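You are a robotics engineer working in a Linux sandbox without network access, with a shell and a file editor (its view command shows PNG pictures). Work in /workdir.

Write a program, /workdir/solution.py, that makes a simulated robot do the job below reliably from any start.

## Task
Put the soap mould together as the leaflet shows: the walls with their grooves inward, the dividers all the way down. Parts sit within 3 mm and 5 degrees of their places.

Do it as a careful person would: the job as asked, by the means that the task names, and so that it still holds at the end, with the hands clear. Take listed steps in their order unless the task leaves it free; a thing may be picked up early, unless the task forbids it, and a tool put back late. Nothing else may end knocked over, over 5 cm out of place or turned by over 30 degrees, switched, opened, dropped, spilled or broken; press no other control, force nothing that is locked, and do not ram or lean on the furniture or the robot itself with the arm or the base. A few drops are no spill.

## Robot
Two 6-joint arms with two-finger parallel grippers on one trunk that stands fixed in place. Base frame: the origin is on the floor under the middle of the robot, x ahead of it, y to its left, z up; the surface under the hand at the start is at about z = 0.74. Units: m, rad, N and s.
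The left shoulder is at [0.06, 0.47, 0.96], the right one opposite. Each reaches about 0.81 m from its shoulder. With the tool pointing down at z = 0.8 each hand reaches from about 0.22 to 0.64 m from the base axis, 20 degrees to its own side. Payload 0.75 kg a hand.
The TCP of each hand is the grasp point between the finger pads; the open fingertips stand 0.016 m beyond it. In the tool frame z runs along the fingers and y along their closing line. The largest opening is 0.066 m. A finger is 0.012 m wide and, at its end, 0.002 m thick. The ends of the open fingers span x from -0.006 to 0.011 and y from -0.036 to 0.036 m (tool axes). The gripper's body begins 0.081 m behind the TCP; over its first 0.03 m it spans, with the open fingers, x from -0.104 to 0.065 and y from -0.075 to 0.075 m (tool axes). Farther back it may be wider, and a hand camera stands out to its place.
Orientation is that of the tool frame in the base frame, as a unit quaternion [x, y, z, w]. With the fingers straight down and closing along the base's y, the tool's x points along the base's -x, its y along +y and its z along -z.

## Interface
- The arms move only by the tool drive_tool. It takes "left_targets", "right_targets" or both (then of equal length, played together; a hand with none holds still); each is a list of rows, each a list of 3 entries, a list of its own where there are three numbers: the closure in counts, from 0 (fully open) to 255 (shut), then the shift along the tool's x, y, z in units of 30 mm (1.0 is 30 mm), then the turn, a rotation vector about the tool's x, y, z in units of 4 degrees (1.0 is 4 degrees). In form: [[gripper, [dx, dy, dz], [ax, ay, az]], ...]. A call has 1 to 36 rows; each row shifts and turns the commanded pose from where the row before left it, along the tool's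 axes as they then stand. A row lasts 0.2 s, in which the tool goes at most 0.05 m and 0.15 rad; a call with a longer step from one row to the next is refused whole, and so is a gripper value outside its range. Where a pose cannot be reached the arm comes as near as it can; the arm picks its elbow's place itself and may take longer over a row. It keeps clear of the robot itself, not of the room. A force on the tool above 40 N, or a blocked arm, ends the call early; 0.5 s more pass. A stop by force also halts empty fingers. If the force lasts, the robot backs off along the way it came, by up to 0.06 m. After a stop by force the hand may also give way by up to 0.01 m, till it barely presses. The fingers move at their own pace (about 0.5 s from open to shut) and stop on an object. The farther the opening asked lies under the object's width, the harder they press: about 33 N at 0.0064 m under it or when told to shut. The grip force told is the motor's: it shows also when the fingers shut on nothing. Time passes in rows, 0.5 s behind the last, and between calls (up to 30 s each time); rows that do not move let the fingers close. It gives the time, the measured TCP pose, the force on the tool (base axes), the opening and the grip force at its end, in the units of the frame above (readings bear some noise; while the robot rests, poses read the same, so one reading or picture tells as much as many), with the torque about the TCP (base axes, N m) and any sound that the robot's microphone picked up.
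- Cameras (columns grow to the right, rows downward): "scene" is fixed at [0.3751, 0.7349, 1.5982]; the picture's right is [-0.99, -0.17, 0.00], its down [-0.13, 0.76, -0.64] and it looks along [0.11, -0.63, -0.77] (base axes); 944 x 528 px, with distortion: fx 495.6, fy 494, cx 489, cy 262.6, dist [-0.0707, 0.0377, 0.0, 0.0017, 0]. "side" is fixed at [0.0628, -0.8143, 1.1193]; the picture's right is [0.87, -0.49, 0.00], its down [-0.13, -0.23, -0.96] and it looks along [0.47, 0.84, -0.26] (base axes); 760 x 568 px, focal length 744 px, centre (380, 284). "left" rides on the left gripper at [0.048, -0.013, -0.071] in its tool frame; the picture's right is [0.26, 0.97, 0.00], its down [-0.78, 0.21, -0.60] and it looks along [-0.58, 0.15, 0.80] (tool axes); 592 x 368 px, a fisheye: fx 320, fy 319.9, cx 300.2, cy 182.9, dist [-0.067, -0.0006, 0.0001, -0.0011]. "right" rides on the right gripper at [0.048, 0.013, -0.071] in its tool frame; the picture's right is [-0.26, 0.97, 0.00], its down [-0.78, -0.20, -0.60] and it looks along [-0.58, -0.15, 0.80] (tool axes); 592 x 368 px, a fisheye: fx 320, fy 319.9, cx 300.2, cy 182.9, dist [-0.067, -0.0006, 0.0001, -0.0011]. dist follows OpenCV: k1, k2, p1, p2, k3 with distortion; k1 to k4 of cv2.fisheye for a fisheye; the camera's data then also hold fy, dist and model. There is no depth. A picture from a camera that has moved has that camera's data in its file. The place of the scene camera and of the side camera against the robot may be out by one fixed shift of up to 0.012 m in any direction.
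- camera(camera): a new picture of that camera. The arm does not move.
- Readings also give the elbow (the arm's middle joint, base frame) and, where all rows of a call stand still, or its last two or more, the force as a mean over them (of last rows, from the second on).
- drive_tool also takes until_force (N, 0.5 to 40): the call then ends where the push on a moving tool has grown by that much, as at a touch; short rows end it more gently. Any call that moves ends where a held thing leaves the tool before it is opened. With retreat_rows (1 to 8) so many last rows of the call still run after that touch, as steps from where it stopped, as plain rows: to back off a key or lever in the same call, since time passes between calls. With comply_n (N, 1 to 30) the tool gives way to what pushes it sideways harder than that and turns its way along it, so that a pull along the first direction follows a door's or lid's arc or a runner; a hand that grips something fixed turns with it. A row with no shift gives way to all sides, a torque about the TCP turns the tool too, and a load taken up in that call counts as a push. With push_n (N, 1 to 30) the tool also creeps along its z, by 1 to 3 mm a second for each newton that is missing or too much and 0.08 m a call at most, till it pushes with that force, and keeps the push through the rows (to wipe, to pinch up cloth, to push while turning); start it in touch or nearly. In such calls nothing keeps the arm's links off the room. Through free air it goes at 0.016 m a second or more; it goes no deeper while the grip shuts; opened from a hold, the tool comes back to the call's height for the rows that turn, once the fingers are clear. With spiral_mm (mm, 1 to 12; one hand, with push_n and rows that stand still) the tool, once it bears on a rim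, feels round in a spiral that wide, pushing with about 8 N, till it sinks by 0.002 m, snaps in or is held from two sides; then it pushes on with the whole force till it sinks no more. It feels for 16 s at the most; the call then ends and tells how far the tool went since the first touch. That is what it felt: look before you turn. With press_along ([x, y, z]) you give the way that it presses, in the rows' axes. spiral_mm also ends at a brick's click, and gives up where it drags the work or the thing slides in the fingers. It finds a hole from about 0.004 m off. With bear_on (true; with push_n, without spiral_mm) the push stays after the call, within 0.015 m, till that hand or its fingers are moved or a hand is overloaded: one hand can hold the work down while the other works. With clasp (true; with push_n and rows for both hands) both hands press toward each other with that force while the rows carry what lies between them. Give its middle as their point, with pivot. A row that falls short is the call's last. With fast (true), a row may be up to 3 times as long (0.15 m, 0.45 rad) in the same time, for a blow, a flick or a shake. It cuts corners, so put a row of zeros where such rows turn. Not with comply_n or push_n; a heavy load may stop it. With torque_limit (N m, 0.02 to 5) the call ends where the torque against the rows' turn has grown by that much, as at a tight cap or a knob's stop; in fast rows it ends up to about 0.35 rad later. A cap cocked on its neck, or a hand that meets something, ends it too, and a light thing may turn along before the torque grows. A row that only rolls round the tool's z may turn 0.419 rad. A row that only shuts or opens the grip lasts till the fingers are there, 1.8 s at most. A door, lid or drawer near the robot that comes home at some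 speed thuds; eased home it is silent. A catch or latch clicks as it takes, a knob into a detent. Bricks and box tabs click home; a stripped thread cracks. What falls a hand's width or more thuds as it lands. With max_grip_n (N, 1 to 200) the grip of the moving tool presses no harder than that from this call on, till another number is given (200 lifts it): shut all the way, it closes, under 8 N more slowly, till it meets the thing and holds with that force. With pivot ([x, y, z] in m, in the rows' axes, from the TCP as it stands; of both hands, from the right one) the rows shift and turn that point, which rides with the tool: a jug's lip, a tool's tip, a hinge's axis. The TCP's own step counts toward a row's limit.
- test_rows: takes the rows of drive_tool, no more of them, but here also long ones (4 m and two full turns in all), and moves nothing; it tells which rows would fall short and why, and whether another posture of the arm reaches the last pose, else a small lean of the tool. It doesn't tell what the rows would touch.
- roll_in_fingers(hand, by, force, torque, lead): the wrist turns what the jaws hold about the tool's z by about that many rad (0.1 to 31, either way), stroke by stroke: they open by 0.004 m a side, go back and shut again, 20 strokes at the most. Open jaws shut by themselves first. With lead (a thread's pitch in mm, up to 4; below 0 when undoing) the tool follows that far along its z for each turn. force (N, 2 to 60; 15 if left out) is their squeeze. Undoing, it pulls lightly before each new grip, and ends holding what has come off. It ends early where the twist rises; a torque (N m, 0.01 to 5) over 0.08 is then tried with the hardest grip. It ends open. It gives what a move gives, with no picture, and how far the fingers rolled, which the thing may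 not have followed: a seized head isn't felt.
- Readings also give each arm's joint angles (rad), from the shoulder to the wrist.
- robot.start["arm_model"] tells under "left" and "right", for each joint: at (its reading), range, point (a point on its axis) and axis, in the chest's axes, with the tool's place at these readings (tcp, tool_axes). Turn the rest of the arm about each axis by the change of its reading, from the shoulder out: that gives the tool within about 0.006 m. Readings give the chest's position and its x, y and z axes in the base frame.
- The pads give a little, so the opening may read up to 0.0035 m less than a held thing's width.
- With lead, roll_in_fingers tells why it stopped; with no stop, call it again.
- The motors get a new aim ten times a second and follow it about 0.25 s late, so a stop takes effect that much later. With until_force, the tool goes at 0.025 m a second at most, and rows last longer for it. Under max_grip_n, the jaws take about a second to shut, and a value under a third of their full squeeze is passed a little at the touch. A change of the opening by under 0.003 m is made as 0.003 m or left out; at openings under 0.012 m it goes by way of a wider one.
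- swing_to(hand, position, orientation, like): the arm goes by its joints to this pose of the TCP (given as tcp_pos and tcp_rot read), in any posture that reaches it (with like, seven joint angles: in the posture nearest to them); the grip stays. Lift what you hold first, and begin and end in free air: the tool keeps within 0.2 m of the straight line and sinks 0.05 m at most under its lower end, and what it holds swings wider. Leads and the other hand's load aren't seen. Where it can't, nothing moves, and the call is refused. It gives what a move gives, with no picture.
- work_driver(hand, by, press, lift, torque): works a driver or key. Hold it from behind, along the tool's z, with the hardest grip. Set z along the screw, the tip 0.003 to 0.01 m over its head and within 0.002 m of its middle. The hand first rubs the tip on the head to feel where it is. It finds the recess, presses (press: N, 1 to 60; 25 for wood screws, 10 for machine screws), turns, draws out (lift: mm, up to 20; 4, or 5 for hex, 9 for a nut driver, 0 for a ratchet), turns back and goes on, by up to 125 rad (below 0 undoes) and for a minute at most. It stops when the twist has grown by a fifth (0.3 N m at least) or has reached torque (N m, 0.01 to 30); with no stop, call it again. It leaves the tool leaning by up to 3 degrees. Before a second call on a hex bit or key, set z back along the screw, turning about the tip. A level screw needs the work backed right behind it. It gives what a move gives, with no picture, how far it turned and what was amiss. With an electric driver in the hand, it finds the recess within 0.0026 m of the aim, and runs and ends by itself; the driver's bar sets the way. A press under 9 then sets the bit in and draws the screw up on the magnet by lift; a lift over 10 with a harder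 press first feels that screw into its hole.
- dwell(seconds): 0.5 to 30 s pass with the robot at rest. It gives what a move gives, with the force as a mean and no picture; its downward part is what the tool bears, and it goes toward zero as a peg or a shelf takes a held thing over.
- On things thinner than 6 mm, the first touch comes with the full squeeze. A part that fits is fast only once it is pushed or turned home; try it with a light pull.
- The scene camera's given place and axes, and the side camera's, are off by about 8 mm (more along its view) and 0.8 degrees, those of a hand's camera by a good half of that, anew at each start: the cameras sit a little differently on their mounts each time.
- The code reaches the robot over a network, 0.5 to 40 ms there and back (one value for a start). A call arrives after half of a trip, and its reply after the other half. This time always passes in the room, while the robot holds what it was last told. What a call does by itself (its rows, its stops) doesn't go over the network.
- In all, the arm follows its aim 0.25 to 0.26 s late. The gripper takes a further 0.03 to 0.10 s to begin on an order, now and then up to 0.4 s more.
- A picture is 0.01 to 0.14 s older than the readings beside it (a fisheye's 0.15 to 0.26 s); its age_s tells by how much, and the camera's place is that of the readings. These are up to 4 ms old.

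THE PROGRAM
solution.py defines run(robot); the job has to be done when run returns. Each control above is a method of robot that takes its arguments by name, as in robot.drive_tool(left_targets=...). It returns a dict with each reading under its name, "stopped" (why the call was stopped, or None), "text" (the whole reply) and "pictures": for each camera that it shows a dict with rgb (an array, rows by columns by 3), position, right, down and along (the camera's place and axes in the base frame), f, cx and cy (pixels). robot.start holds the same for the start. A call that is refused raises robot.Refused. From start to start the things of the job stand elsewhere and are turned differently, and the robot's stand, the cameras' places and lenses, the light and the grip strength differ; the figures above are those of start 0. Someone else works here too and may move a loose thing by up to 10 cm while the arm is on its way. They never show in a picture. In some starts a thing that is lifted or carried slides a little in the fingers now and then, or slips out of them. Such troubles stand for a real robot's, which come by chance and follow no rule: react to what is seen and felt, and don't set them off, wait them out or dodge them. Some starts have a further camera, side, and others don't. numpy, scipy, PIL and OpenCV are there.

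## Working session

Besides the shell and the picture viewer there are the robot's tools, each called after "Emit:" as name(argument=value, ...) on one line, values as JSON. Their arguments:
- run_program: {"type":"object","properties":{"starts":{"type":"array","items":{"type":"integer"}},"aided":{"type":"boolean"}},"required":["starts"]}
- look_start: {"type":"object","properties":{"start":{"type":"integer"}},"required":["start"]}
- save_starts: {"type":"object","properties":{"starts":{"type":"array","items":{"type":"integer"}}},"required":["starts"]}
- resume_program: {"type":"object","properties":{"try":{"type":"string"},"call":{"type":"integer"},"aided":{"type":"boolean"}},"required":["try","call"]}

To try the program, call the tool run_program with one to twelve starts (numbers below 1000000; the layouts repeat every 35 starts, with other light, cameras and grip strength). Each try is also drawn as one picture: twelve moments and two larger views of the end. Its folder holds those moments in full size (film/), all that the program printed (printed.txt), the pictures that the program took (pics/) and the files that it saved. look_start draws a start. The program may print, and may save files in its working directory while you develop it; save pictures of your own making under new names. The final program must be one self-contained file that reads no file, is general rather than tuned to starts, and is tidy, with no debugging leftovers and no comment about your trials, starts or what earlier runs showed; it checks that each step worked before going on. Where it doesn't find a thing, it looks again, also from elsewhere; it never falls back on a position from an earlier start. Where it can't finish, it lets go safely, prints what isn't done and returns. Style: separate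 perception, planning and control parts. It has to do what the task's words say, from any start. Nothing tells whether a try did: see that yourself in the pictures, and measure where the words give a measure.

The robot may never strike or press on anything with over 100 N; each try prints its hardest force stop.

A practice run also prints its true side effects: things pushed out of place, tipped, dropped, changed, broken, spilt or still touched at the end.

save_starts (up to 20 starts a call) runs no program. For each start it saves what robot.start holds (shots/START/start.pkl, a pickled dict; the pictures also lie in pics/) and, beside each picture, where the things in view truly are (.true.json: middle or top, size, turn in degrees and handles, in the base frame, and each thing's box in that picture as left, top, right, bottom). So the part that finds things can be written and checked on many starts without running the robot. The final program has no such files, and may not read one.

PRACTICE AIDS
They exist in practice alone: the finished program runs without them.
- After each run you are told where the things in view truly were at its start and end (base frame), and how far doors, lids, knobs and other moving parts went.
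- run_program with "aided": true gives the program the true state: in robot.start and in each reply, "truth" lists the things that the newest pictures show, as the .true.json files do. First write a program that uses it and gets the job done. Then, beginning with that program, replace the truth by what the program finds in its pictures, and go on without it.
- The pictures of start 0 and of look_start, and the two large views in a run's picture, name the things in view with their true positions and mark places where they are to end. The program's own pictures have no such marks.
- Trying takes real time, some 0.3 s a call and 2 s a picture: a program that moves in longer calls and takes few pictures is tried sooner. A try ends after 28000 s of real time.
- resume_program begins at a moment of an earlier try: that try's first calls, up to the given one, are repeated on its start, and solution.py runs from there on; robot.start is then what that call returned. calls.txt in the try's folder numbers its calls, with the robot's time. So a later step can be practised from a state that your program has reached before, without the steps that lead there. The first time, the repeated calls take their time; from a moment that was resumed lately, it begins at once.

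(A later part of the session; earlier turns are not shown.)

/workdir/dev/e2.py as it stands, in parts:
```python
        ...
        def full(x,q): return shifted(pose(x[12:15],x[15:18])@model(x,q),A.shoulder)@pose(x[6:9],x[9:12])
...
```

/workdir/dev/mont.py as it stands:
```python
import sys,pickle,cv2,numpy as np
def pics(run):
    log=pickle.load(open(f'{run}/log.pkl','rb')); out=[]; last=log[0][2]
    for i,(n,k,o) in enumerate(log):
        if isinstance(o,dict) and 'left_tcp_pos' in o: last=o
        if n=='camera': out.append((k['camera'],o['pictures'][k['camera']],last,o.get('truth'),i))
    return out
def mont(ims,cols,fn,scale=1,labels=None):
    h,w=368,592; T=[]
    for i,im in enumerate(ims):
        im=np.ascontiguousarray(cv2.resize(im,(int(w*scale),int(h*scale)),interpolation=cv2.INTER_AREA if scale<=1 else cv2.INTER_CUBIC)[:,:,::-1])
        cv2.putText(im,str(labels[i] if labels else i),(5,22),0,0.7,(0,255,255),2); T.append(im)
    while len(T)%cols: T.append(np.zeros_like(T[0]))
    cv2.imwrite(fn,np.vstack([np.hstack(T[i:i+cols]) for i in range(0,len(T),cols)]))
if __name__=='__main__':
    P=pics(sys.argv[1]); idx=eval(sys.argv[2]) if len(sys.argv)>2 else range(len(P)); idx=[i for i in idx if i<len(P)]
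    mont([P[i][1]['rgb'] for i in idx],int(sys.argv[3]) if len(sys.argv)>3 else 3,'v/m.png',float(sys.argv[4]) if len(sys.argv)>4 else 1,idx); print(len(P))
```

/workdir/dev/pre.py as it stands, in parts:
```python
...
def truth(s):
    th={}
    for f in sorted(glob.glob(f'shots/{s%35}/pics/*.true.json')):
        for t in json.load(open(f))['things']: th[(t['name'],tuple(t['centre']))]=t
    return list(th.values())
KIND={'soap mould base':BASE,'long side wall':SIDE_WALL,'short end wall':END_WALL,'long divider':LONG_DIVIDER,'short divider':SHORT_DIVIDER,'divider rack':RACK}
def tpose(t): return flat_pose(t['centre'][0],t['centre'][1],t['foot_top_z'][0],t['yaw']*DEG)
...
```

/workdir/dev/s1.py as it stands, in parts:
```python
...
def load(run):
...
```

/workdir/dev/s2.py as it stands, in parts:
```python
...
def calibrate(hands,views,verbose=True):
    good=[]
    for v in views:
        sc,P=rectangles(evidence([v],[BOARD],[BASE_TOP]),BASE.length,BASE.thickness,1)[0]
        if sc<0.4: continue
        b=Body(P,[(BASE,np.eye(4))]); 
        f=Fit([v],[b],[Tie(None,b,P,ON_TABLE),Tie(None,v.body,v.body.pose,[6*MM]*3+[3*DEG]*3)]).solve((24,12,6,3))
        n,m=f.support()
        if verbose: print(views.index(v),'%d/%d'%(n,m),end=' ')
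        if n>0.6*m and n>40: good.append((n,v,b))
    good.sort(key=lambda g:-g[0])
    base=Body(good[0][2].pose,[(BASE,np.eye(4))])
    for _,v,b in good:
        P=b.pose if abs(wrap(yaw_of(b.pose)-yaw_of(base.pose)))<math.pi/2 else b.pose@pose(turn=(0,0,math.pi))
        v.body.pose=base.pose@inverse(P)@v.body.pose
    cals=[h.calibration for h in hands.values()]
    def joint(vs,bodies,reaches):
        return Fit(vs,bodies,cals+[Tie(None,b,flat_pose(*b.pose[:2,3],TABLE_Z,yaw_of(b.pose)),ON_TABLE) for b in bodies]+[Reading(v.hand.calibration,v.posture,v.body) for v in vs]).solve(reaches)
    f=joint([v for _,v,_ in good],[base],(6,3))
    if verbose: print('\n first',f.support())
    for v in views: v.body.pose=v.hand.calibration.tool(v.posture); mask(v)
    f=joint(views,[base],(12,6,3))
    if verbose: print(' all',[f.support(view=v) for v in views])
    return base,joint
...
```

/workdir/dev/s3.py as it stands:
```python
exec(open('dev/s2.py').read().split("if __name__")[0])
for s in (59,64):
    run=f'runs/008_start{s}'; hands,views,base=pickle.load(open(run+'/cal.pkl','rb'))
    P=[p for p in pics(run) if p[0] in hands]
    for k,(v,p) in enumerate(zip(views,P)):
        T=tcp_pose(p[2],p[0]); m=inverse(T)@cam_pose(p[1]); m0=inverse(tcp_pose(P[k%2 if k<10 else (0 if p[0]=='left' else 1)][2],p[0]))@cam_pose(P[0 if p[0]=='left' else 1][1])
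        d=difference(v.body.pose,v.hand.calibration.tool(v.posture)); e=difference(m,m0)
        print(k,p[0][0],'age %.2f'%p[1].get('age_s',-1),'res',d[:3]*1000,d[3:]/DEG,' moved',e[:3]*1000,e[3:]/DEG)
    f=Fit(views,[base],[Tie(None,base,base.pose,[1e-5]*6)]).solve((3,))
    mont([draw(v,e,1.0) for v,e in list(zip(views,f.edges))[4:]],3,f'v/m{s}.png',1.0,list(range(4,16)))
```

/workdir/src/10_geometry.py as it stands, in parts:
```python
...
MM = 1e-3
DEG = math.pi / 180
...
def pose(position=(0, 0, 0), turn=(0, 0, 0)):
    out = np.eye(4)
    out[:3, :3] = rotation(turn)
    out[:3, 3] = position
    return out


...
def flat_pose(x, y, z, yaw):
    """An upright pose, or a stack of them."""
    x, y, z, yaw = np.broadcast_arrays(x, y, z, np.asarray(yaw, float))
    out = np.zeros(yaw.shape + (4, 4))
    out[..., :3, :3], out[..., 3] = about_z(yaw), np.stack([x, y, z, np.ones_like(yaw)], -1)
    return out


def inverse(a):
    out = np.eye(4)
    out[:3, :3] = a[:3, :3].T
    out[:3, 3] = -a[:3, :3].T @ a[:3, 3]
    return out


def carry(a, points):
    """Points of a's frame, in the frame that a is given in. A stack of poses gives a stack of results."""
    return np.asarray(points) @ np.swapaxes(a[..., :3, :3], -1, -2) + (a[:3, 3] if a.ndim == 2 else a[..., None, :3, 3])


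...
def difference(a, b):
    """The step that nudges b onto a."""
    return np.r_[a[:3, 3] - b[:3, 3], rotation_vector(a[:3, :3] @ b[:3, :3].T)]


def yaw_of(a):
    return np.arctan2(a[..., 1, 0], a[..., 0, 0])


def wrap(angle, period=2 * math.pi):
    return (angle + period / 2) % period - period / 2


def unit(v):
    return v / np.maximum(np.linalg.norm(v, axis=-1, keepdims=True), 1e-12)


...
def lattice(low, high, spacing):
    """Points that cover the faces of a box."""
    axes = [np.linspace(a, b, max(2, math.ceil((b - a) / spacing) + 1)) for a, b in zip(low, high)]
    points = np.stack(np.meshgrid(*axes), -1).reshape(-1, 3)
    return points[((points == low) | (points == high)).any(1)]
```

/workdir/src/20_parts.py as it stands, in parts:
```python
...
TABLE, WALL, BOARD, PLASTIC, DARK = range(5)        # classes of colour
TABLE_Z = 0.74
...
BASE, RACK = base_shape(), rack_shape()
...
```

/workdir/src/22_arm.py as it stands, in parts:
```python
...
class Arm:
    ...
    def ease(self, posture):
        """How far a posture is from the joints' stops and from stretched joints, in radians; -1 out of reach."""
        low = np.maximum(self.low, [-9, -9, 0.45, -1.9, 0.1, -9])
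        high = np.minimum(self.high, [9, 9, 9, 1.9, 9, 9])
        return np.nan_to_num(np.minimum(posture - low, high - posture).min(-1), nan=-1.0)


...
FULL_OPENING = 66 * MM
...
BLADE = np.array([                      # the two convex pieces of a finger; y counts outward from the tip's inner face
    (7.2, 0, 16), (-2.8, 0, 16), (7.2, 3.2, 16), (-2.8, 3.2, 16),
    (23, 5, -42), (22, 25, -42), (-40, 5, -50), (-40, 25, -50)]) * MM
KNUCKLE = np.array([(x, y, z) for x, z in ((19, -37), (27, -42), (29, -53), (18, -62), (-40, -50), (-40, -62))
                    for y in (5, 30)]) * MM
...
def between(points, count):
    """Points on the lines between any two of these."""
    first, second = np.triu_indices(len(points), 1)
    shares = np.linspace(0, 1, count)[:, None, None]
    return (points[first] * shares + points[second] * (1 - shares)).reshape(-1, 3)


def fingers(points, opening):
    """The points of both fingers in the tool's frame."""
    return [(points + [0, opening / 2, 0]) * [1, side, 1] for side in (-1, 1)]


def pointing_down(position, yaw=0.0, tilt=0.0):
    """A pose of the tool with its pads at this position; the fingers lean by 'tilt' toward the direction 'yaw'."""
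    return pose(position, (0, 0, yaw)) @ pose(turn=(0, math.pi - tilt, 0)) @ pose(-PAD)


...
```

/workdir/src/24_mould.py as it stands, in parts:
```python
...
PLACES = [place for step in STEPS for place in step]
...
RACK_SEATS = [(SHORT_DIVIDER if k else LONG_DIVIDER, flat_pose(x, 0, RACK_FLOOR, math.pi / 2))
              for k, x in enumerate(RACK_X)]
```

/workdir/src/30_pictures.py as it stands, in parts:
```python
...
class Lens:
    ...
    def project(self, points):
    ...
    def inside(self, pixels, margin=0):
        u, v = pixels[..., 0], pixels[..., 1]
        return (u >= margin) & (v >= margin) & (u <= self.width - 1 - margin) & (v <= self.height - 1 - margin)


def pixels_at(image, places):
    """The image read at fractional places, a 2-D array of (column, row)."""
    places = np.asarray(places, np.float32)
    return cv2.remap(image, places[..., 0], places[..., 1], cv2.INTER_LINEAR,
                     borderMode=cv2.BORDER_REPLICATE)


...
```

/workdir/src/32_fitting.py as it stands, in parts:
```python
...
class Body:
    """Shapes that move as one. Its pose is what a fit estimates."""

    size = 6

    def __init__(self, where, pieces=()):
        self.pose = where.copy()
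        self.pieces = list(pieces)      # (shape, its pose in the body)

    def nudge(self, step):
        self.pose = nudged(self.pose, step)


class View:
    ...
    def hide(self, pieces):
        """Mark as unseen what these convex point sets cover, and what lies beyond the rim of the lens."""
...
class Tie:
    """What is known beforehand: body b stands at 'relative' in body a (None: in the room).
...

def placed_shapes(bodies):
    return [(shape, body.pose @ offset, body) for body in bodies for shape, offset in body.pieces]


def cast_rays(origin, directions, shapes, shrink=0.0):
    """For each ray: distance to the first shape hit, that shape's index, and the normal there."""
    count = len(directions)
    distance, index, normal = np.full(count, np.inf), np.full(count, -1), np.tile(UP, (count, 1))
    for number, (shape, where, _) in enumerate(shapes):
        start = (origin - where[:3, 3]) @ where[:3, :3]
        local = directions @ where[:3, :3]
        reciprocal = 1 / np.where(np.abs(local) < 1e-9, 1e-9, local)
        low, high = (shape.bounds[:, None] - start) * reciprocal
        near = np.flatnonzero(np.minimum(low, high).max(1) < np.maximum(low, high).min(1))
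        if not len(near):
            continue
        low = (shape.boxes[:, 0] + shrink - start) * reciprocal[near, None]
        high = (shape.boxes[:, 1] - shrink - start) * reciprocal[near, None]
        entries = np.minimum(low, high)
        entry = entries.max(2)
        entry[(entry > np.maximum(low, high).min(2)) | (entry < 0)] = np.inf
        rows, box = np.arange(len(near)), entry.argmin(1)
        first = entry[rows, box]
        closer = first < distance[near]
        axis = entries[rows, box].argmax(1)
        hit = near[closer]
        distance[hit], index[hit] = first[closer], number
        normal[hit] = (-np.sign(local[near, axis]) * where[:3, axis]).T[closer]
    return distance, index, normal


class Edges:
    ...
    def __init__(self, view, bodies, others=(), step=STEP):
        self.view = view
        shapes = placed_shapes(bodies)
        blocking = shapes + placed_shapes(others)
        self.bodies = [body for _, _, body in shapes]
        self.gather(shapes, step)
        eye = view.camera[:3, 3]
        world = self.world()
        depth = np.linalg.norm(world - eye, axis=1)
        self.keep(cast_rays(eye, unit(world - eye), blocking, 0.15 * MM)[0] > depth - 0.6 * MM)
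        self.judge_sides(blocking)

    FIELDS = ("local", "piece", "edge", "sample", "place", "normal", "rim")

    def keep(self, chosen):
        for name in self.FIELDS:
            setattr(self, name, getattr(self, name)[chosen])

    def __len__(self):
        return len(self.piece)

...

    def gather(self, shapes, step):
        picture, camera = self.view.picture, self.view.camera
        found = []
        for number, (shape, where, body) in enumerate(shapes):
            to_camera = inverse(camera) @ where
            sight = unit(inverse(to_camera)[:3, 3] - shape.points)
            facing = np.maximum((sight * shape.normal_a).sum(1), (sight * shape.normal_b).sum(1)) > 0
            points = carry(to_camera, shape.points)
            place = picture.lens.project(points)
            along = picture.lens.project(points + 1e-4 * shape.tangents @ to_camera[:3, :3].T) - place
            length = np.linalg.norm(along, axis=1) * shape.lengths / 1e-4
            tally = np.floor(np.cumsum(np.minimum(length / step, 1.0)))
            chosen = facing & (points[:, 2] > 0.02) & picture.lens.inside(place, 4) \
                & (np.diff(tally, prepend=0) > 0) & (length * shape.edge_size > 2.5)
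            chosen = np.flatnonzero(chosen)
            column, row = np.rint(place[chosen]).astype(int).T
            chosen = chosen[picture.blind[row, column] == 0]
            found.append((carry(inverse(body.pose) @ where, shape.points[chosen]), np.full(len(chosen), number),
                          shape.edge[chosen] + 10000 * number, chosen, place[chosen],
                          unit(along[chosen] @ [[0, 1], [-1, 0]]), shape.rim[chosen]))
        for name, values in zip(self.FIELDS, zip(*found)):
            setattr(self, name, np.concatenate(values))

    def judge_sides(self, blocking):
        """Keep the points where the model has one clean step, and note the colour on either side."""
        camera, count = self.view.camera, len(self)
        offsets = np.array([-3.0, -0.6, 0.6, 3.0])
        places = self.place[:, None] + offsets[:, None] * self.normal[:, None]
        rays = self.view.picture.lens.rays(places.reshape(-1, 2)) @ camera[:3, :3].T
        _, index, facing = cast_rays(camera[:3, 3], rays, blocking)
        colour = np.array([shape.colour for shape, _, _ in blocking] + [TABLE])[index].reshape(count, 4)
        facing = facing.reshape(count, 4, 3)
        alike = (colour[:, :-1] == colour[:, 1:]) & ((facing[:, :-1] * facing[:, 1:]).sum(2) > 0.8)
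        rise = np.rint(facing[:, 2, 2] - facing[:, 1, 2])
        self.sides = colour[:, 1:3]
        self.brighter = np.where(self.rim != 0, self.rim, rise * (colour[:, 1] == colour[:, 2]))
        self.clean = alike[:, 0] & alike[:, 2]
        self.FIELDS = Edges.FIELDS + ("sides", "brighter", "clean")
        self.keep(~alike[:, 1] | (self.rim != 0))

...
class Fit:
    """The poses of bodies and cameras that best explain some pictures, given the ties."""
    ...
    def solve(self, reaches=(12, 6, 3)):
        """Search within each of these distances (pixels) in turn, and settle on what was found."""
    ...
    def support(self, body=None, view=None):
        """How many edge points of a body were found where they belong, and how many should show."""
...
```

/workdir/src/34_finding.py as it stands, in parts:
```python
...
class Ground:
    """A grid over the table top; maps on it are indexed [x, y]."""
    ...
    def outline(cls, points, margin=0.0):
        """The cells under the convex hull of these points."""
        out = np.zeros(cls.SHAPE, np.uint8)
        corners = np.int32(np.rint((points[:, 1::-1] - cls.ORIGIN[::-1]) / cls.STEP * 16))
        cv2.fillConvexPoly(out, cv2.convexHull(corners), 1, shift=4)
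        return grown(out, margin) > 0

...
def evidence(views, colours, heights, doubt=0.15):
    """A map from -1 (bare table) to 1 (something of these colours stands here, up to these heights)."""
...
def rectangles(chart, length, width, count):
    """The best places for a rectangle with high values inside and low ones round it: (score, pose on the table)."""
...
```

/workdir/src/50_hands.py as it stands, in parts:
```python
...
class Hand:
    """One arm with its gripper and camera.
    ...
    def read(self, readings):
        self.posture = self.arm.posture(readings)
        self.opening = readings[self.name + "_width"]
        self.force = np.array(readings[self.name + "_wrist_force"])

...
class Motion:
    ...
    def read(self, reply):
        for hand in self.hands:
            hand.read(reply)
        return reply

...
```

```bash
cd /workdir; sed -i "1s/.*/exec(open('dev\/s1.py').read().rsplit('if __na'+'me__',1)[0])/" dev/s2.py; sed -i "1s/.*/exec(open('dev\/s2.py').read().rsplit('if __na'+'me__',1)[0])/" dev/s3.py; python3 dev/s3.py
```

```text
0 l age 0.26 res [ 0.645 -5.484  0.468] [-0.834 -0.061 -0.389]  moved [0. 0. 0.] [0. 0. 0.]
1 r age 0.19 res [-0.242  2.622  0.633] [ 0.417 -0.064  0.353]  moved [0. 0. 0.] [0. 0. 0.]
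2 l age 0.25 res [0. 0. 0.] [ 0. -0.  0.]  moved [-0.1    0.401 -0.243] [-0.058  0.052 -0.05 ]
3 r age 0.20 res [0. 0. 0.] [0. 0. 0.]  moved [-0.272  0.304 -0.179] [-0.069  0.015  0.109]
4 l age 0.23 res [ 0.142 -1.154 -0.218] [-0.107 -0.042  0.369]  moved [ 0.082  0.335 -0.054] [-0.082 -0.051  0.098]
5 r age 0.20 res [0.257 0.673 0.094] [ 0.138 -0.184 -0.058]  moved [ 0.275 -0.736 -0.363] [ 0.036  0.115 -0.106]
6 l age 0.24 res [-0.581  3.479 -0.133] [ 0.296  0.028 -0.098]  moved [-0.924  0.05  -0.403] [ 0.008 -0.029 -0.025]
7 r age 0.20 res [-0.28  -1.677 -0.41 ] [-0.253  0.091  0.024]  moved [-0.319 -0.441 -0.218] [ 0.064  0.112 -0.056]
8 l age 0.23 res [ 1.437 -1.111  0.104] [-0.247 -0.37   0.139]  moved [-1.042  0.336 -0.163] [ 0.037 -0.011  0.059]
9 r age 0.20 res [ 0.631 -0.317 -0.328] [-0.002 -0.156  0.035]  moved [-0.122 -0.645 -0.265] [ 0.104  0.138 -0.103]
10 l age 0.26 res [-2.19   6.339  3.414] [ 0.41  -0.102  0.518]  moved [-0.234 -0.307 -0.237] [-0.106 -0.109  0.093]
11 l age 0.24 res [-1.485 -2.27  -2.107] [-0.09   0.444  0.18 ]  moved [-0.717  0.328 -0.098] [-0.061 -0.125  0.036]
12 l age 0.26 res [ 2.069  0.404 -1.834] [ 0.257 -0.341 -0.782]  moved [ 0.575 -0.14  -0.111] [0.031 0.036 0.037]
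13 r age 0.20 res [-0.685 -2.604  2.851] [-0.198  0.061 -0.389]  moved [-0.623 -0.415 -0.066] [ 0.055  0.136 -0.127]
14 r age 0.21 res [-0.894  1.238 -1.495] [ 0.119  0.293 -0.157]  moved [ 0.525 -0.648 -0.226] [ 0.11   0.087 -0.013]
15 r age 0.19 res [ 1.177 -0.135 -1.381] [-0.252 -0.218  0.224]  moved [ 0.05   0.06  -0.227] [-0.083  0.    -0.094]
0 l age 0.25 res [ 0.997 -4.12   0.529] [-0.393 -0.203 -0.395]  moved [0. 0. 0.] [0. 0. 0.]
1 r age 0.18 res [-0.528  2.288  0.217] [0.387 0.078 0.289]  moved [0. 0. 0.] [0. 0. 0.]
2 l age 0.26 res [ 0. -0.  0.] [-0. -0. -0.]  moved [-0.842 -0.696  0.11 ] [-0.066  0.019 -0.129]
3 r age 0.18 res [-0.  0.  0.] [ 0.  0. -0.]  moved [-1.12   0.132  0.02 ] [0.154 0.03  0.04 ]
4 l age 0.25 res [ 0.101 -1.837  0.543] [-0.474 -0.128  0.078]  moved [ 0.997 -0.771  0.15 ] [ 0.314  0.008 -0.037]
5 r age 0.18 res [ 0.438 -0.082 -0.143] [-0.028 -0.116 -0.061]  moved [-0.441  1.916 -0.063] [-0.028 -0.281 -0.073]
6 l age 0.26 res [-0.501  4.061 -0.479] [ 0.404  0.017 -0.15 ]  moved [ 0.711 -0.78   0.45 ] [ 0.212 -0.098 -0.054]
7 r age 0.18 res [-0.005 -0.974 -0.214] [-0.104 -0.016  0.081]  moved [-1.319  1.93  -0.017] [-0.053 -0.146 -0.083]
8 l age 0.24 res [ 0.455  1.4   -0.549] [ 0.276 -0.274 -0.09 ]  moved [ 0.269 -1.279  0.035] [ 0.132  0.028 -0.114]
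9 r age 0.20 res [ 0.526  0.06  -0.084] [ 0.043 -0.068 -0.018]  moved [-1.098  1.839  0.089] [-0.112 -0.138  0.041]
10 l age 0.23 res [-2.15   4.155  2.855] [0.313 0.091 0.492]  moved [-0.276 -1.073  0.483] [0.031 0.048 0.   ]
11 l age 0.25 res [-0.66  -4.569 -2.222] [-0.154  0.408  0.484]  moved [ 0.473 -0.703 -0.051] [ 0.12   0.027 -0.061]
12 l age 0.24 res [ 1.731  1.068 -0.721] [ 0.142 -0.383 -0.313]  moved [ 0.152 -1.167 -0.149] [ 0.071  0.006 -0.131]
13 r age 0.19 res [ 0.081 -2.099  2.085] [-0.133 -0.06  -0.374]  moved [-0.299  1.128 -0.188] [-0.122 -0.027 -0.078]
14 r age 0.17 res [-1.14   0.982 -1.098] [ 0.019  0.328 -0.165]  moved [-0.741  1.456 -0.367] [-0.15  -0.322 -0.063]
15 r age 0.19 res [ 0.653 -0.333 -0.634] [-0.278 -0.242  0.282]  moved [-0.662  0.187 -0.323] [0.024 0.099 0.089]
```

View /workdir/v/m59.png

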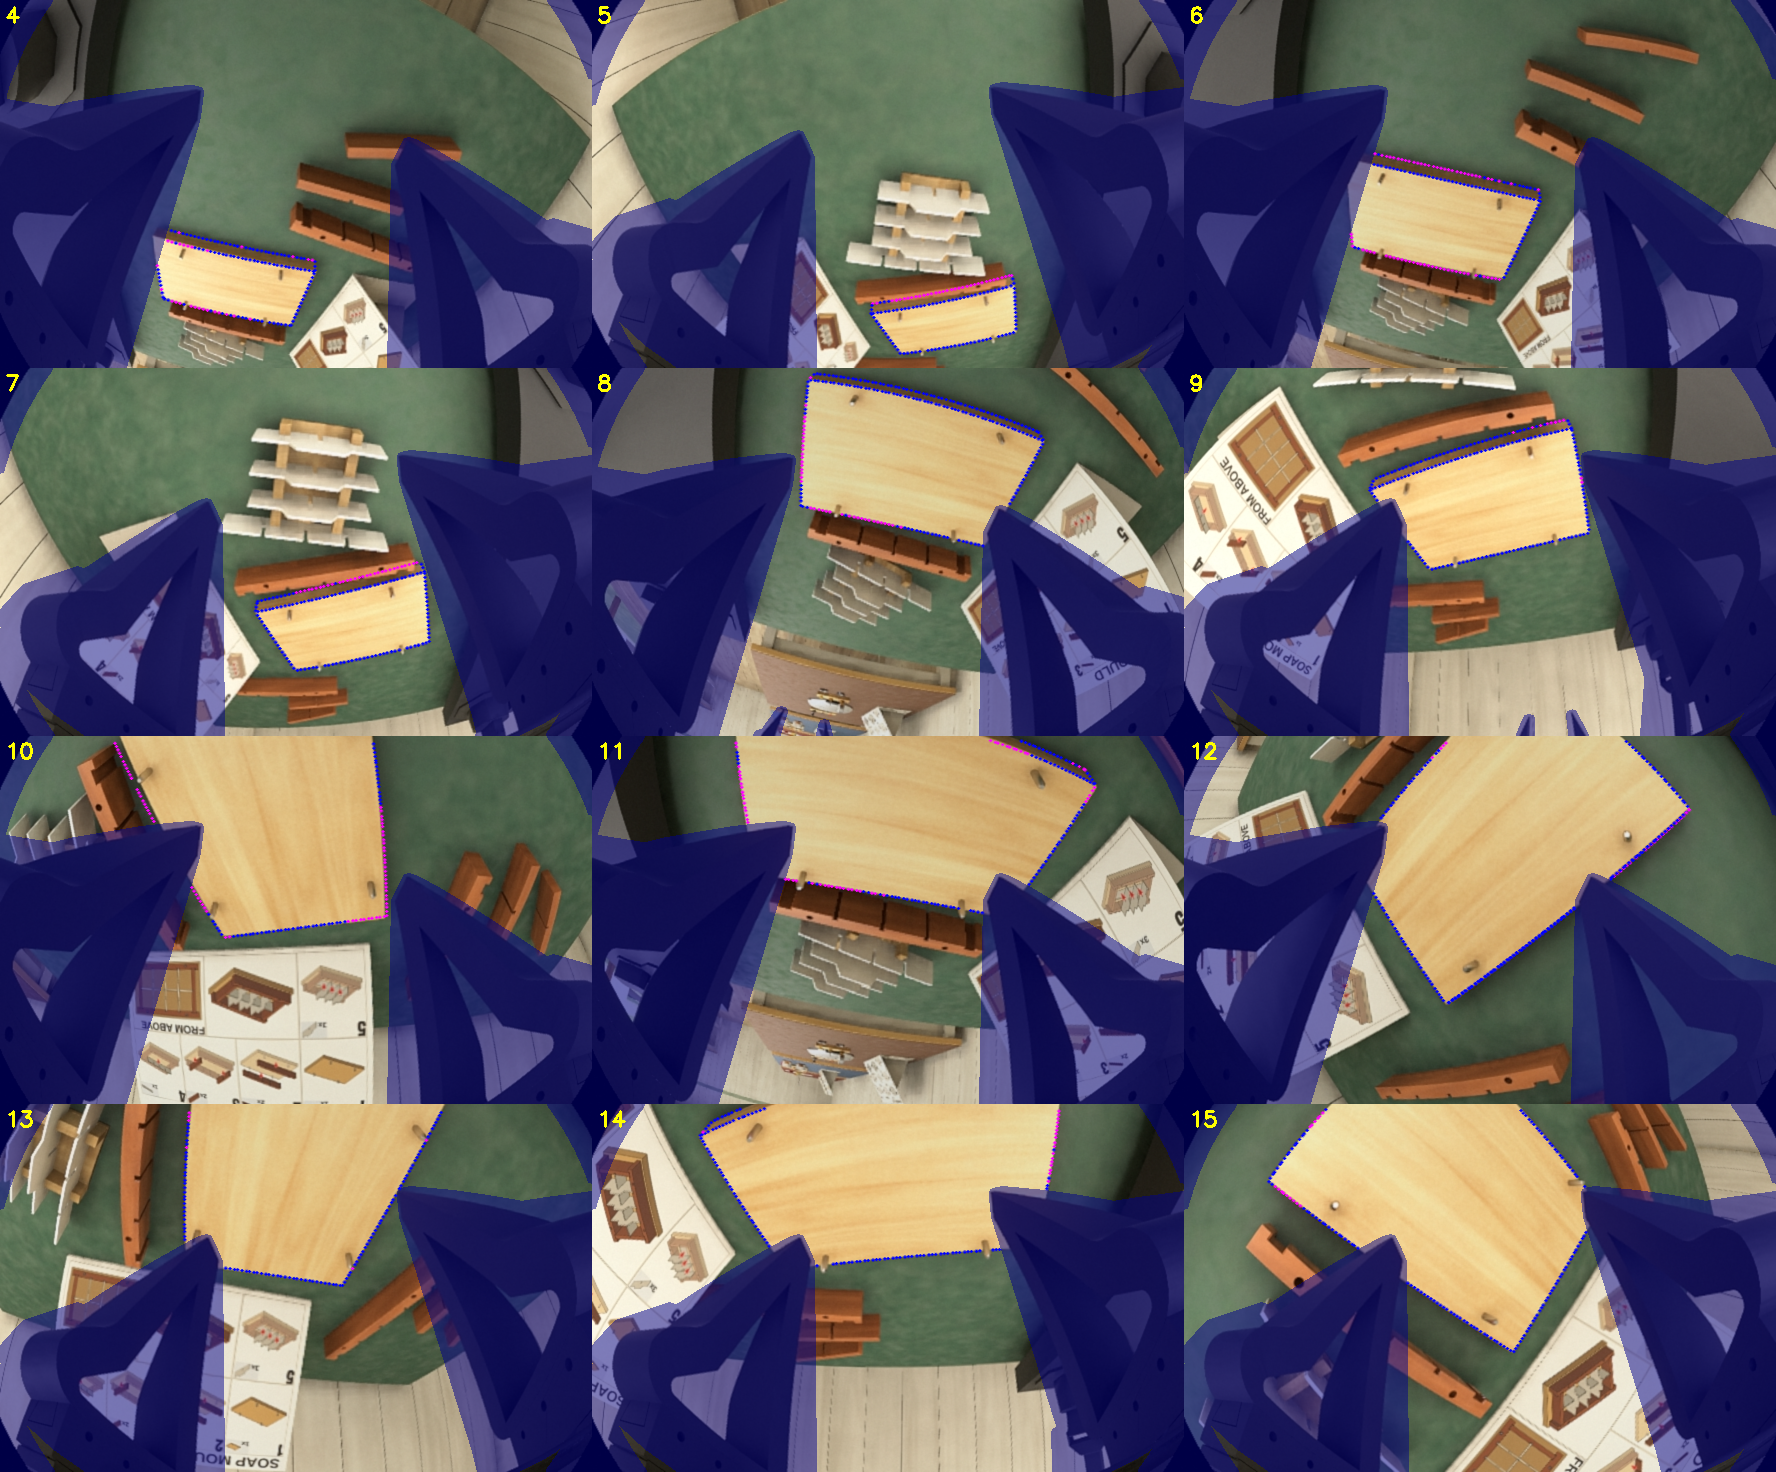

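```bash
cd /workdir; python3 - <<'EOF'
import re
s=open('src/32_fitting.py').read()
s=s.replace('''    """Shapes that move as one. Its pose is what a fit estimates."""

    size = 6

    def __init__(self, where, pieces=()):
        self.pose = where.copy()
        self.pieces = list(pieces)      # (shape, its pose in the body)
''','''    """Something rigid whose pose a fit estimates."""

    size = 6

    def __init__(self, where, shape=None):
        self.pose, self.shape = where.copy(), shape
''')
s=s.replace('''def placed_shapes(bodies):
    return [(shape, body.pose @ offset, body) for body in bodies for shape, offset in body.pieces]


def cast_rays(origin, directions, shapes, shrink=0.0):
    """For each ray: distance to the first shape hit, that shape's index, and the normal there."""''','''def cast_rays(origin, directions, bodies, shrink=0.0):
    """For each ray: distance to the first body hit, that body's index, and the normal there."""''')
s=s.replace('''    for number, (shape, where, _) in enumerate(shapes):
        start =''','''    for number, body in enumerate(bodies):
        shape, where = body.shape, body.pose
        start =''')
s=s.replace('''        self.view = view
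        shapes = placed_shapes(bodies)
        blocking = shapes + placed_shapes(others)
        self.bodies = [body for _, _, body in shapes]
        self.gather(shapes, step)
''','''        self.view, self.bodies = view, bodies
        blocking = [*bodies, *others]
        self.gather(step)
''')
s=s.replace("def gather(self, shapes, step):","def gather(self, step):")
s=s.replace('''        for number, (shape, where, body) in enumerate(shapes):
            to_camera = inverse(camera) @ where
''','''        for number, body in enumerate(self.bodies):
            shape, to_camera = body.shape, inverse(camera) @ body.pose
''')
s=s.replace('''            found.append((carry(inverse(body.pose) @ where, shape.points[chosen]), np.full(len(chosen), number),
                          shape.edge[chosen] + 10000 * number, chosen, place[chosen],
                          unit(along[chosen] @ [[0, 1], [-1, 0]]), shape.rim[chosen]))''','''            found.append((shape.points[chosen], np.full(len(chosen), number), shape.edge[chosen] + 10000 * number,
                          place[chosen], unit(along[chosen] @ [[0, 1], [-1, 0]]), shape.rim[chosen]))''')
s=s.replace('FIELDS = ("local", "piece", "edge", "sample", "place", "normal", "rim")','FIELDS = ("local", "piece", "edge", "place", "normal", "rim")')
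s=s.replace("[shape.colour for shape, _, _ in blocking]","[body.shape.colour for body in blocking]")
open('src/32_fitting.py','w').write(s)
EOF
cat > dev/t1.py <<'EOF'
exec(open('dev/pre.py').read())
for s in range(35):
    T=truth(s); r=[t for t in T if 'rack' in t['name']][0]; R=tpose(r); b=[t for t in T if 'base' in t['name']][0]; l=[t for t in T if 'leaf' in t['name']]
    print(s,'base',np.round(b['centre'][:2],2),round(wrap(b['yaw'],180)),'rack',np.round(r['centre'][:2],2),round(r['yaw']),[ (t['name'][0],*np.round((inverse(R)@tpose(t))[:2,3]*1000).astype(int).tolist()) for t in T if t['name'] in('long divider','short divider')],round(l[0]['yaw']) if l else None)
print(set(t['name'] for s in range(35) for t in truth(s)))
EOF
python3 dev/t1.py
```

```text
0 base [ 0.48 -0.01] 15 rack [ 0.51 -0.31] -63 [('l', -68, 0), ('s', -22, 0), ('s', 24, 0), ('s', 70, 0)] None
1 base [ 0.49 -0.14] 5 rack [ 0.49 -0.45] -74 [('l', -69, 0), ('s', -23, 0), ('s', 23, 0), ('s', 69, -1)] None
2 base [ 0.55 -0.06] -8 rack [ 0.53 -0.34] -75 [('l', -68, 1), ('s', -23, 0), ('s', 24, 0), ('s', 69, -1)] None
3 base [ 0.51 -0.01] 22 rack [ 0.6  -0.35] -71 [('l', -69, -1), ('s', -23, 0), ('s', 23, -1), ('s', 69, 0)] None
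4 base [ 0.52 -0.08] -18 rack [ 0.53 -0.42] -69 [('l', -70, 0), ('s', -23, 0), ('s', 23, 0), ('s', 69, -1)] NoneTraceback (most recent call last):
  File "/workdir/dev/t1.py", line 3, in <module>
    T=truth(s); r=[t for t in T if 'rack' in t['name']][0]; R=tpose(r); b=[t for t in T if 'base' in t['name']][0]; l=[t for t in T if 'leaf' in t['name']]
                  ~~~~~~~~~~~~~~~~~~~~~~~~~~~~~~~~~~~~~^^^
IndexError: list index out of range
```

```bash
cd /workdir; cat > dev/t1.py <<'EOF'
exec(open('dev/pre.py').read())
for s in range(35):
    T=truth(s); r=[t for t in T if 'rack' in t['name']]; b=[t for t in T if 'base' in t['name']][0]
    print(s,len(T),'base',np.round(b['centre'][:2],2),round(wrap(b['yaw'],180)),'rack',*((np.round(r[0]['centre'][:2],2),round(r[0]['yaw'])) if r else ()),end=' | ' if s%2==0 else '\n')
print(set(t['name'] for s in range(35) for t in truth(s)))
print([t for t in truth(0) if t['name'] not in KIND])
EOF
python3 dev/t1.py
```

```text
0 10 base [ 0.48 -0.01] 15 rack [ 0.51 -0.31] -63 | 1 10 base [ 0.49 -0.14] 5 rack [ 0.49 -0.45] -74
2 10 base [ 0.55 -0.06] -8 rack [ 0.53 -0.34] -75 | 3 10 base [ 0.51 -0.01] 22 rack [ 0.6  -0.35] -71
4 10 base [ 0.52 -0.08] -18 rack [ 0.53 -0.42] -69 | 5 9 base [ 0.58 -0.14] -81 rack
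6 10 base [ 0.48 -0.03] -14 rack [ 0.45 -0.29] -97 | 7 10 base [ 0.58 -0.15] 9 rack [ 0.52 -0.44] -123
8 10 base [0.53 0.06] 4 rack [ 0.47 -0.24] -89 | 9 10 base [ 0.49 -0.02] -16 rack [ 0.47 -0.39] -56
10 10 base [ 0.48 -0.05] 37 rack [ 0.5  -0.38] -64 | 11 10 base [ 0.49 -0.05] -33 rack [ 0.5  -0.37] -85
12 10 base [ 0.48 -0.17] -2 rack [ 0.46 -0.42] -103 | 13 9 base [0.53 0.01] -39 rack
14 9 base [0.45 0.  ] 15 rack | 15 10 base [0.53 0.02] -6 rack [ 0.5 -0.3] -116
16 9 base [ 0.53 -0.03] 14 rack | 17 10 base [ 0.52 -0.06] 33 rack [ 0.55 -0.34] -85
18 9 base [ 0.6  -0.09] 14 rack | 19 9 base [ 0.51 -0.04] 1 rack
20 10 base [ 0.42 -0.09] -66 rack [ 0.54 -0.4 ] -88 | 21 10 base [ 0.52 -0.06] 11 rack [ 0.56 -0.34] -100
22 10 base [ 0.48 -0.06] -8 rack [ 0.54 -0.34] -65 | 23 10 base [ 0.55 -0.15] -11 rack [ 0.46 -0.42] -90
24 10 base [0.44 0.05] 6 rack [ 0.45 -0.26] -111 | 25 9 base [ 0.56 -0.04] 8 rack
26 10 base [0.44 0.04] 69 rack [ 0.48 -0.3 ] -106 | 27 10 base [ 0.49 -0.02] -8 rack [ 0.48 -0.29] -66
28 10 base [ 0.44 -0.1 ] 11 rack [ 0.57 -0.38] -76 | 29 10 base [ 0.44 -0.01] 13 rack [ 0.53 -0.27] -110
30 9 base [ 0.57 -0.05] 54 rack | 31 10 base [ 0.54 -0.04] -6 rack [ 0.48 -0.32] -80
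32 10 base [ 0.54 -0.1 ] 43 rack [ 0.55 -0.45] -101 | 33 10 base [ 0.59 -0.04] -25 rack [ 0.42 -0.35] -112
34 10 base [ 0.43 -0.05] -69 rack [ 0.46 -0.37] -96 | {'divider rack', 'soap mould base', 'long side wall', 'long divider', 'short divider', 'short end wall'}
[]
```

```bash
cd /workdir; cat > src/35_scene.py <<'EOF'
# ============================================================================
# Perception: what is known of the room
# ============================================================================

class Thing(Body):
    """A thing of the job. It stands on the table, or at 'seat' in its carrier: the rack, the base or a hand."""

    def __init__(self, shape):
        super().__init__(np.eye(4), shape)
        self.carrier = self.seat = None
        self.place = None               # the place of the mould that it fills

    def __str__(self):
        return self.shape.name

    def corners(self, where=None):
        return carry(self.pose if where is None else where, lattice(*self.shape.bounds, 1.0))


class Scene:
    """The things of the job, and what else was seen of the table."""

    def __init__(self):
        self.base, self.rack = Thing(BASE), Thing(RACK)
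        self.parts = [Thing(place.shape) for place in PLACES]
        self.things = [self.base, self.rack] + self.parts
        dividers = [part for part in self.parts if part.shape.colour == PLASTIC]
        for part, (_, seat) in zip(dividers, RACK_SEATS):
            part.carrier, part.seat = self.rack, seat
        self.floor = np.zeros(Ground.SHAPE, bool)       # where the table top is known to be
        self.tall = np.zeros(Ground.SHAPE, np.float32)  # the height of things that are not of the job

    def group(self, thing):
        """A thing and all that it carries."""
        return [thing] + [part for part in self.parts if part.carrier is thing]

    def standing(self):
        return [thing for thing in self.things if thing.carrier is None]

    def put(self, thing, where):
        thing.pose = where.copy()
        for part in self.group(thing)[1:]:
            part.pose = where @ part.seat

    def chart_table(self, views):
        """Note the bare table. Any wide patch on it that no thing explains is taken to rise steeply from its front."""
        self.floor = evidence(views, [TABLE], [0.0]) < -0.2
        for thing in self.things:
            if not isinstance(thing.carrier, Hand):
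                self.floor |= Ground.outline(thing.corners(), 12 * MM)
        x, y = np.moveaxis(Ground.POINTS, -1, 0)
        patches = np.uint8(~self.floor & (x > 0.3) & (np.abs(y) < 0.56))
        patches = cv2.morphologyEx(patches, cv2.MORPH_OPEN, np.ones((19, 19)))
        self.floor |= (patches == 0) & (ndimage.uniform_filter(np.float32(self.floor), 25) > 0.6)
        self.tall = np.float32(patches * np.minimum(0.02 + 2.5 * Ground.STEP * patches.cumsum(0), 0.29))


def table_tie(thing, sideways, turn):
    level = flat_pose(*thing.pose[:2, 3], TABLE_Z, yaw_of(thing.pose))
    return Tie(None, thing, level, [sideways, sideways, 0.3 * MM, 0.1 * DEG, 0.05 * DEG, turn])


def seat_tie(part):
    """A part sits in the rack or the mould with some play."""
    if part.carrier.shape is RACK:
        return Tie(part.carrier, part, part.seat, [8 * MM, 0.7 * MM, 0.4 * MM, 3 * DEG, 0.2 * DEG, 0.7 * DEG])
    return Tie(part.carrier, part, part.seat, [0.4 * MM, 0.5 * MM, 0.3 * MM, 1 * DEG, 0.1 * DEG, 0.3 * DEG])


def resting_ties(things, sideways=3 * MM, turn=1.5 * DEG):
    return [table_tie(thing, sideways, turn) if thing.carrier is None else seat_tie(thing) for thing in things]


def turned_round(where):
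    return where @ pose(turn=(0, 0, math.pi))


class Finder:
    """Finds the things on the table in a set of views whose cameras are well known."""

    def __init__(self, scene, views):
        self.scene, self.views = scene, views
        self.found, self.charts = [], {}

    def places_for(self, thing):
        """Where the pictures suggest a thing might stand, best first."""
        shape = thing.shape
        colours, heights = {BASE: ((BOARD, WALL), (4 * MM, 24 * MM)), RACK: ((BOARD, PLASTIC), (4 * MM, 24 * MM))} \
            .get(shape, ((WALL,), (6 * MM, 40 * MM)))
        if shape is BASE:
            colours = tuple({part.shape.colour for part in self.scene.group(thing)})
        if colours not in self.charts:
            self.charts[colours] = evidence(self.views, list(colours), heights)
        chart = self.charts[colours].copy()
        for other in self.found:
            chart[Ground.outline(other.corners(), 2 * MM)] = -0.5
        return [where for score, where in rectangles(chart, shape.length, shape.thickness, 4) if score > 0.2]

    def trial(self, thing, where):
        """Fit a thing from this pose: its merit, the share of its edges that showed, and the pose found."""
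        self.scene.put(thing, where)
        group = self.scene.group(thing)
        fit = Fit(self.views, group, resting_ties(group, 20 * MM, 8 * DEG), self.found).solve((9, 4, 2.5))
        found, total = fit.support()
        return found - 0.6 * (total - found), found / (total + 20), thing.pose.copy()

    def find(self, thing, hint=None):
        """Look where the thing was, then wherever else it might be. True if it was found."""
        best = (-np.inf, 0, None) if hint is None else self.trial(thing, hint)
        if best[1] < 0.6:
            for where in self.places_for(thing):
                ways = [where] if self.scene.group(thing) == [self.scene.base] else [where, turned_round(where)]
                best = max([best] + [self.trial(thing, way) for way in ways], key=lambda trial: trial[0])
                if best[1] >= 0.6:
                    break
        if best[1] < 0.4:
            return False
        self.scene.put(thing, best[2])
        self.found += self.scene.group(thing)
        return True
EOF
sed -i 's/b=Body(P,\[(BASE,np.eye(4))\]);/b=Body(P,BASE);/; s/base=Body(good\[0\]\[2\].pose,\[(BASE,np.eye(4))\])/base=Body(good[0][2].pose,BASE)/' dev/s2.py
cat >> dev/pre.py <<'EOF'
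def compare(scene,T):
    out=[]
    for th in scene.things:
        c=[tpose(t) for t in T if KIND.get(t['name']) is th.shape]
        if not c: out.append(f'{th}: -'); continue
        P=min(c,key=lambda P:np.linalg.norm(P[:3,3]-th.pose[:3,3])); d=difference(th.pose,P)
        out.append('%s %.0f,%.0f,%.0f %.1f'%(str(th)[:6],*(d[:3]*1000),wrap(yaw_of(th.pose)-yaw_of(P),2*math.pi if th.shape.colour==WALL or th.shape is RACK else math.pi)/DEG))
    return ' | '.join(out)
EOF
cat > dev/s4.py <<'EOF'
exec(open('dev/pre.py').read())
ims=[]
for s in (46,48,52,59,64,68):
    hands,views,base=pickle.load(open(f'runs/008_start{s}/cal.pkl','rb'))
    sc=Scene(); F=Finder(sc,views); t0=time.time(); print(s)
    tr=F.trial
    def trial(th,w):
        r=tr(th,w); print('%d/%.2f'%r[:2],end=' '); return r
    F.trial=trial
    for th in sc.standing():
        print(th,end=': '); print(F.find(th,base.pose if th is sc.base else None),end='; ')
    print(time.time()-t0); print(compare(sc,truth(s)))
    sc.chart_table(views); ims.append(np.hstack([sc.floor*255,sc.tall*800])[::-1,::-1])
cv2.imwrite('v/m.png',np.uint8(np.vstack([np.hstack(ims[i:i+2]) for i in (0,2,4)])))
EOF
python3 dev/s4.py
```

```text
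46
base: 1971/0.92 True; rack: 863/0.54 1750/0.70 True; side wall: 1344/0.82 886/0.69 True; side wall: 1036/0.84 663/0.68 True; end wall: 176/0.59 189/0.61 True; end wall: 291/0.67 286/0.65 True; 6.767323017120361
base 5,-7,-0 -0.9 | rack 0,-8,-0 -1.9 | side w 8,-8,-1 -0.6 | side w 9,-8,-1 -0.7 | end wa 12,-5,-2 -1.1 | end wa 11,-8,-1 -0.5 | long d 2,-8,-0 -1.9 | short  1,-8,-0 -1.9 | short  -1,-8,-0 -1.9 | short  -1,-8,0 -1.9
48
base: 1933/0.94 True; rack: 242/0.42 894/0.56 -888/0.17 -911/0.18 -849/0.19 -816/0.20 -62/0.36 446/0.47 True; side wall: 927/0.70 599/0.61 True; side wall: 566/0.66 424/0.58 True; end wall: 59/0.45 93/0.49 226/0.60 196/0.57 True; end wall: 59/0.45 94/0.49 51/0.44 100/0.50 26/0.40 48/0.43 -84/0.24 -87/0.24 True; 12.192651271820068
base 1,-3,0 -0.5 | rack: - | side w 0,-3,-0 0.4 | side w 1,-3,-1 0.5 | end wa 2,-1,-0 0.2 | end wa 5,-0,-1 -1.0 | long d -0,-6,2 -0.1 | short  -0,-6,2 -0.1 | short  -0,-5,2 -0.1 | short  -0,-6,2 -0.1
52
base: 1812/0.94 True; rack: 1122/0.59 2068/0.75 True; side wall: 569/0.69 862/0.80 True; side wall: 268/0.58 333/0.62 True; end wall: 65/0.46 47/0.43 0/0.35 0/0.36 77/0.47 39/0.41 -93/0.05 -87/0.04 True; end wall: -93/0.05 -87/0.04 -114/0.00 -86/0.04 -104/0.00 -95/0.00 -71/0.00 -55/0.01 False; 7.739650726318359
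base -8,1,0 0.3 | rack -3,-0,-1 0.5 | side w -10,4,-1 0.9 | side w -11,-2,-1 0.2 | end wa -13,2,0 0.6 | end wa -323,-648,0 120.8 | long d -4,-0,-1 0.5 | short  -4,-0,-1 0.5 | short  -3,-0,-1 0.5 | short  -3,0,-1 0.5
59
base: 1295/0.78 True; rack: 334/0.44 1256/0.62 True; side wall: 715/0.62 1110/0.72 True; side wall: 513/0.62 289/0.49 True; end wall: 167/0.53 150/0.52 148/0.51 114/0.49 186/0.55 148/0.52 -83/0.05 -76/0.05 True; end wall: -83/0.05 -76/0.05 264/0.59 220/0.56 -93/0.01 -75/0.05 -42/0.03 -36/0.04 True; 8.426194667816162
base -10,1,0 0.9 | rack -3,1,1 1.2 | side w -6,1,0 1.4 | side w -12,6,-1 1.1 | end wa -15,5,-0 1.2 | end wa -14,4,-1 0.6 | long d -4,2,1 1.2 | short  -4,1,1 1.2 | short  -3,1,1 1.2 | short  -3,1,1 1.2
64
base: 1656/0.86 True; rack: 832/0.51 1683/0.65 True; side wall: 1062/0.76 657/0.59 True; side wall: 407/0.55 139/0.44 -10/0.36 -1/0.37 -37/0.35 10/0.37 -43/0.35 -95/0.32 True; end wall: 95/0.46 99/0.47 -96/0.23 -103/0.23 29/0.41 -26/0.30 -23/0.31 -4/0.34 True; end wall: 62/0.49 63/0.49 58/0.50 55/0.48 88/0.54 78/0.52 34/0.45 36/0.44 True; 12.87191128730774
base -7,-4,-0 0.6 | rack -5,-4,0 -0.0 | side w -7,-3,-0 0.1 | side w -7,-3,-0 0.1 | end wa -6,-1,-1 177.7 | end wa -40,-44,-1 2.7 | long d -5,-5,-0 -0.0 | short  -5,-5,-0 -0.0 | short  -4,-4,0 -0.0 | short  -4,-4,0 -0.0
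68
base: 1371/0.87 True; rack: 621/0.56 1246/0.72 True; side wall: 607/0.64 873/0.76 True; side wall: 262/0.54 369/0.61 True; end wall: 8/0.37 0/0.36 39/0.41 -28/0.33 104/0.50 63/0.45 -51/0.30 -41/0.32 True; end wall: -7/0.35 0/0.36 40/0.41 -45/0.31 -46/0.31 -39/0.32 -78/0.05 -70/0.06 True; 8.257594108581543
base 0,-3,-0 -0.0 | rack 0,-5,1 -0.5 | side w 1,-3,-1 -0.0 | side w 1,-2,-2 -0.2 | end wa 0,-0,-3 179.7 | end wa 1,6,2 0.3 | long d 0,-5,1 -0.5 | short  -0,-5,1 -0.5 | short  0,-5,1 -0.5 | short  -0,-4,1 -0.5
```

```bash
cd /workdir; cat > dev/s5.py <<'EOF'
exec(open('dev/pre.py').read())
hands,views,base=pickle.load(open(f'runs/008_start46/cal.pkl','rb'))
h=hands['left']; v=views[4]; start=pickle.load(open('shots/0/start.pkl','rb')); h=Hand('left',start)
v.mount=h.calibration.mount; v.body.pose=np.eye(4); v.hide(fingers(between(BLADE,7),FULL_OPENING)+fingers(between(KNUCKLE,5),FULL_OPENING))
G=np.stack(np.meshgrid(np.arange(0.2,0.82,0.02),np.arange(-0.62,0.621,0.02),0.76,indexing='ij'),-1)[:,:,0]
imp=np.where((G[...,0]>0.72)&(np.abs(G[...,1])<0.2),0.1,1)*np.where(np.abs(G[...,1])>0.55,0.5,1)
C=[]
for x,y,yaw,tilt,roll in itertools.product((0.26,0.34,0.42,0.5,0.56),(0.2,0.28,0.36,0.44,0.52),range(-150,151,30),(-25,-10,5,20),(0,)):
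    T=pointing_down((x,y,1.05),yaw*DEG,tilt*DEG); q=h.arm.solve(T)
    if h.arm.ease(q)<0.15 or abs(q[5])>2.2: continue
    v.body.pose=T; P=carry(inverse(v.camera),G); uv=v.picture.lens.project(P); d=np.linalg.norm(P,axis=2)
    ok=v.picture.lens.inside(uv,3)&(P[...,2]>0.3*d)&(pixels_at(v.picture.blind,uv)==0)
    w=ok*np.minimum(0.42/d,1)**4
    C.append(((x,y,yaw,tilt),w+w[:,::-1],q))
def val(S): return (imp*-np.exp(-S/1.3)).sum()/imp.sum()
for n in (5,6,7):
    ch=[]
    for k in range(n): ch.append(max(C,key=lambda c:val(sum(x[1] for x in ch)+c[1])))
    for it in range(3):
        for k in range(n): o=sum(x[1] for j,x in enumerate(ch) if j!=k); ch[k]=max(C,key=lambda c:val(o+c[1]))
    S=sum(x[1] for x in ch); print(n,val(S),sorted([c[0] for c in ch],key=lambda c:c[2]))
    if n==6: print(np.round(S[::-3,::-3][:,:11],1)); print([np.round(c[2],1) for c in ch])
EOF
python3 dev/s5.py
```

```text
5 -0.20674411380929683 [(0.42, 0.44, -120, -25), (0.5, 0.44, -90, -25), (0.42, 0.2, -60, -10), (0.5, 0.2, -60, 5), (0.26, 0.28, 0, -10)]
6 -0.15324070859261743 [(0.42, 0.44, -120, -25), (0.5, 0.44, -90, -25), (0.5, 0.28, -60, -10), (0.5, 0.2, -60, 5), (0.26, 0.2, -30, -10), (0.34, 0.36, 0, -25)]
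[[0.7 0.8 1.5 1.7 1.3 1.  1.  1.4 1.  1.4 1.4]
 [0.9 1.  2.  2.3 1.8 1.6 1.7 1.9 2.2 2.1 1.8]
 [1.3 1.6 2.5 2.5 2.8 3.7 3.2 2.9 2.8 2.6 2.3]
 [0.9 1.4 3.  3.3 3.4 3.6 3.6 3.5 3.4 3.2 2.8]
 [0.2 2.6 2.9 3.7 3.8 2.8 4.  3.1 3.1 3.7 3.2]
 [0.2 2.3 3.1 3.3 4.  4.  4.3 3.  3.1 2.3 1.8]
 [0.2 2.3 3.3 3.5 3.6 4.  3.6 3.2 2.8 2.5 3. ]
 [0.3 2.4 3.5 2.6 2.8 2.9 2.9 2.7 2.9 4.  3.4]
 [1.8 3.1 2.5 2.7 2.9 3.  2.8 3.6 3.5 3.4 2.2]
 [1.7 2.8 2.3 2.5 2.  2.9 2.7 2.8 3.2 2.5 2.7]
 [1.2 1.9 1.4 1.6 1.  1.  0.7 1.7 2.6 2.4 2.8]]
[array([-0.9,  0. ,  1.5, -0.1,  1.7, -0.4]), array([-0.3,  0.3,  1.2,  0.4,  1.7,  1.4]), array([-0.5,  0.6,  0.6,  0.1,  2. ,  0.6]), array([-0.3,  0.1,  1.5, -0.1,  2. , -0.3]), array([-0.5,  0.6,  0.7, -0. ,  1.8,  0.5]), array([-0.3, -0.1,  1.7,  0.4,  1.4,  1.7])]
7 -0.11424110246440694 [(0.42, 0.44, -120, -25), (0.34, 0.52, -120, -25), (0.42, 0.52, -90, -10), (0.56, 0.44, -90, -10), (0.42, 0.2, -60, -10), (0.5, 0.2, -60, 5), (0.34, 0.2, 0, -25)]
```

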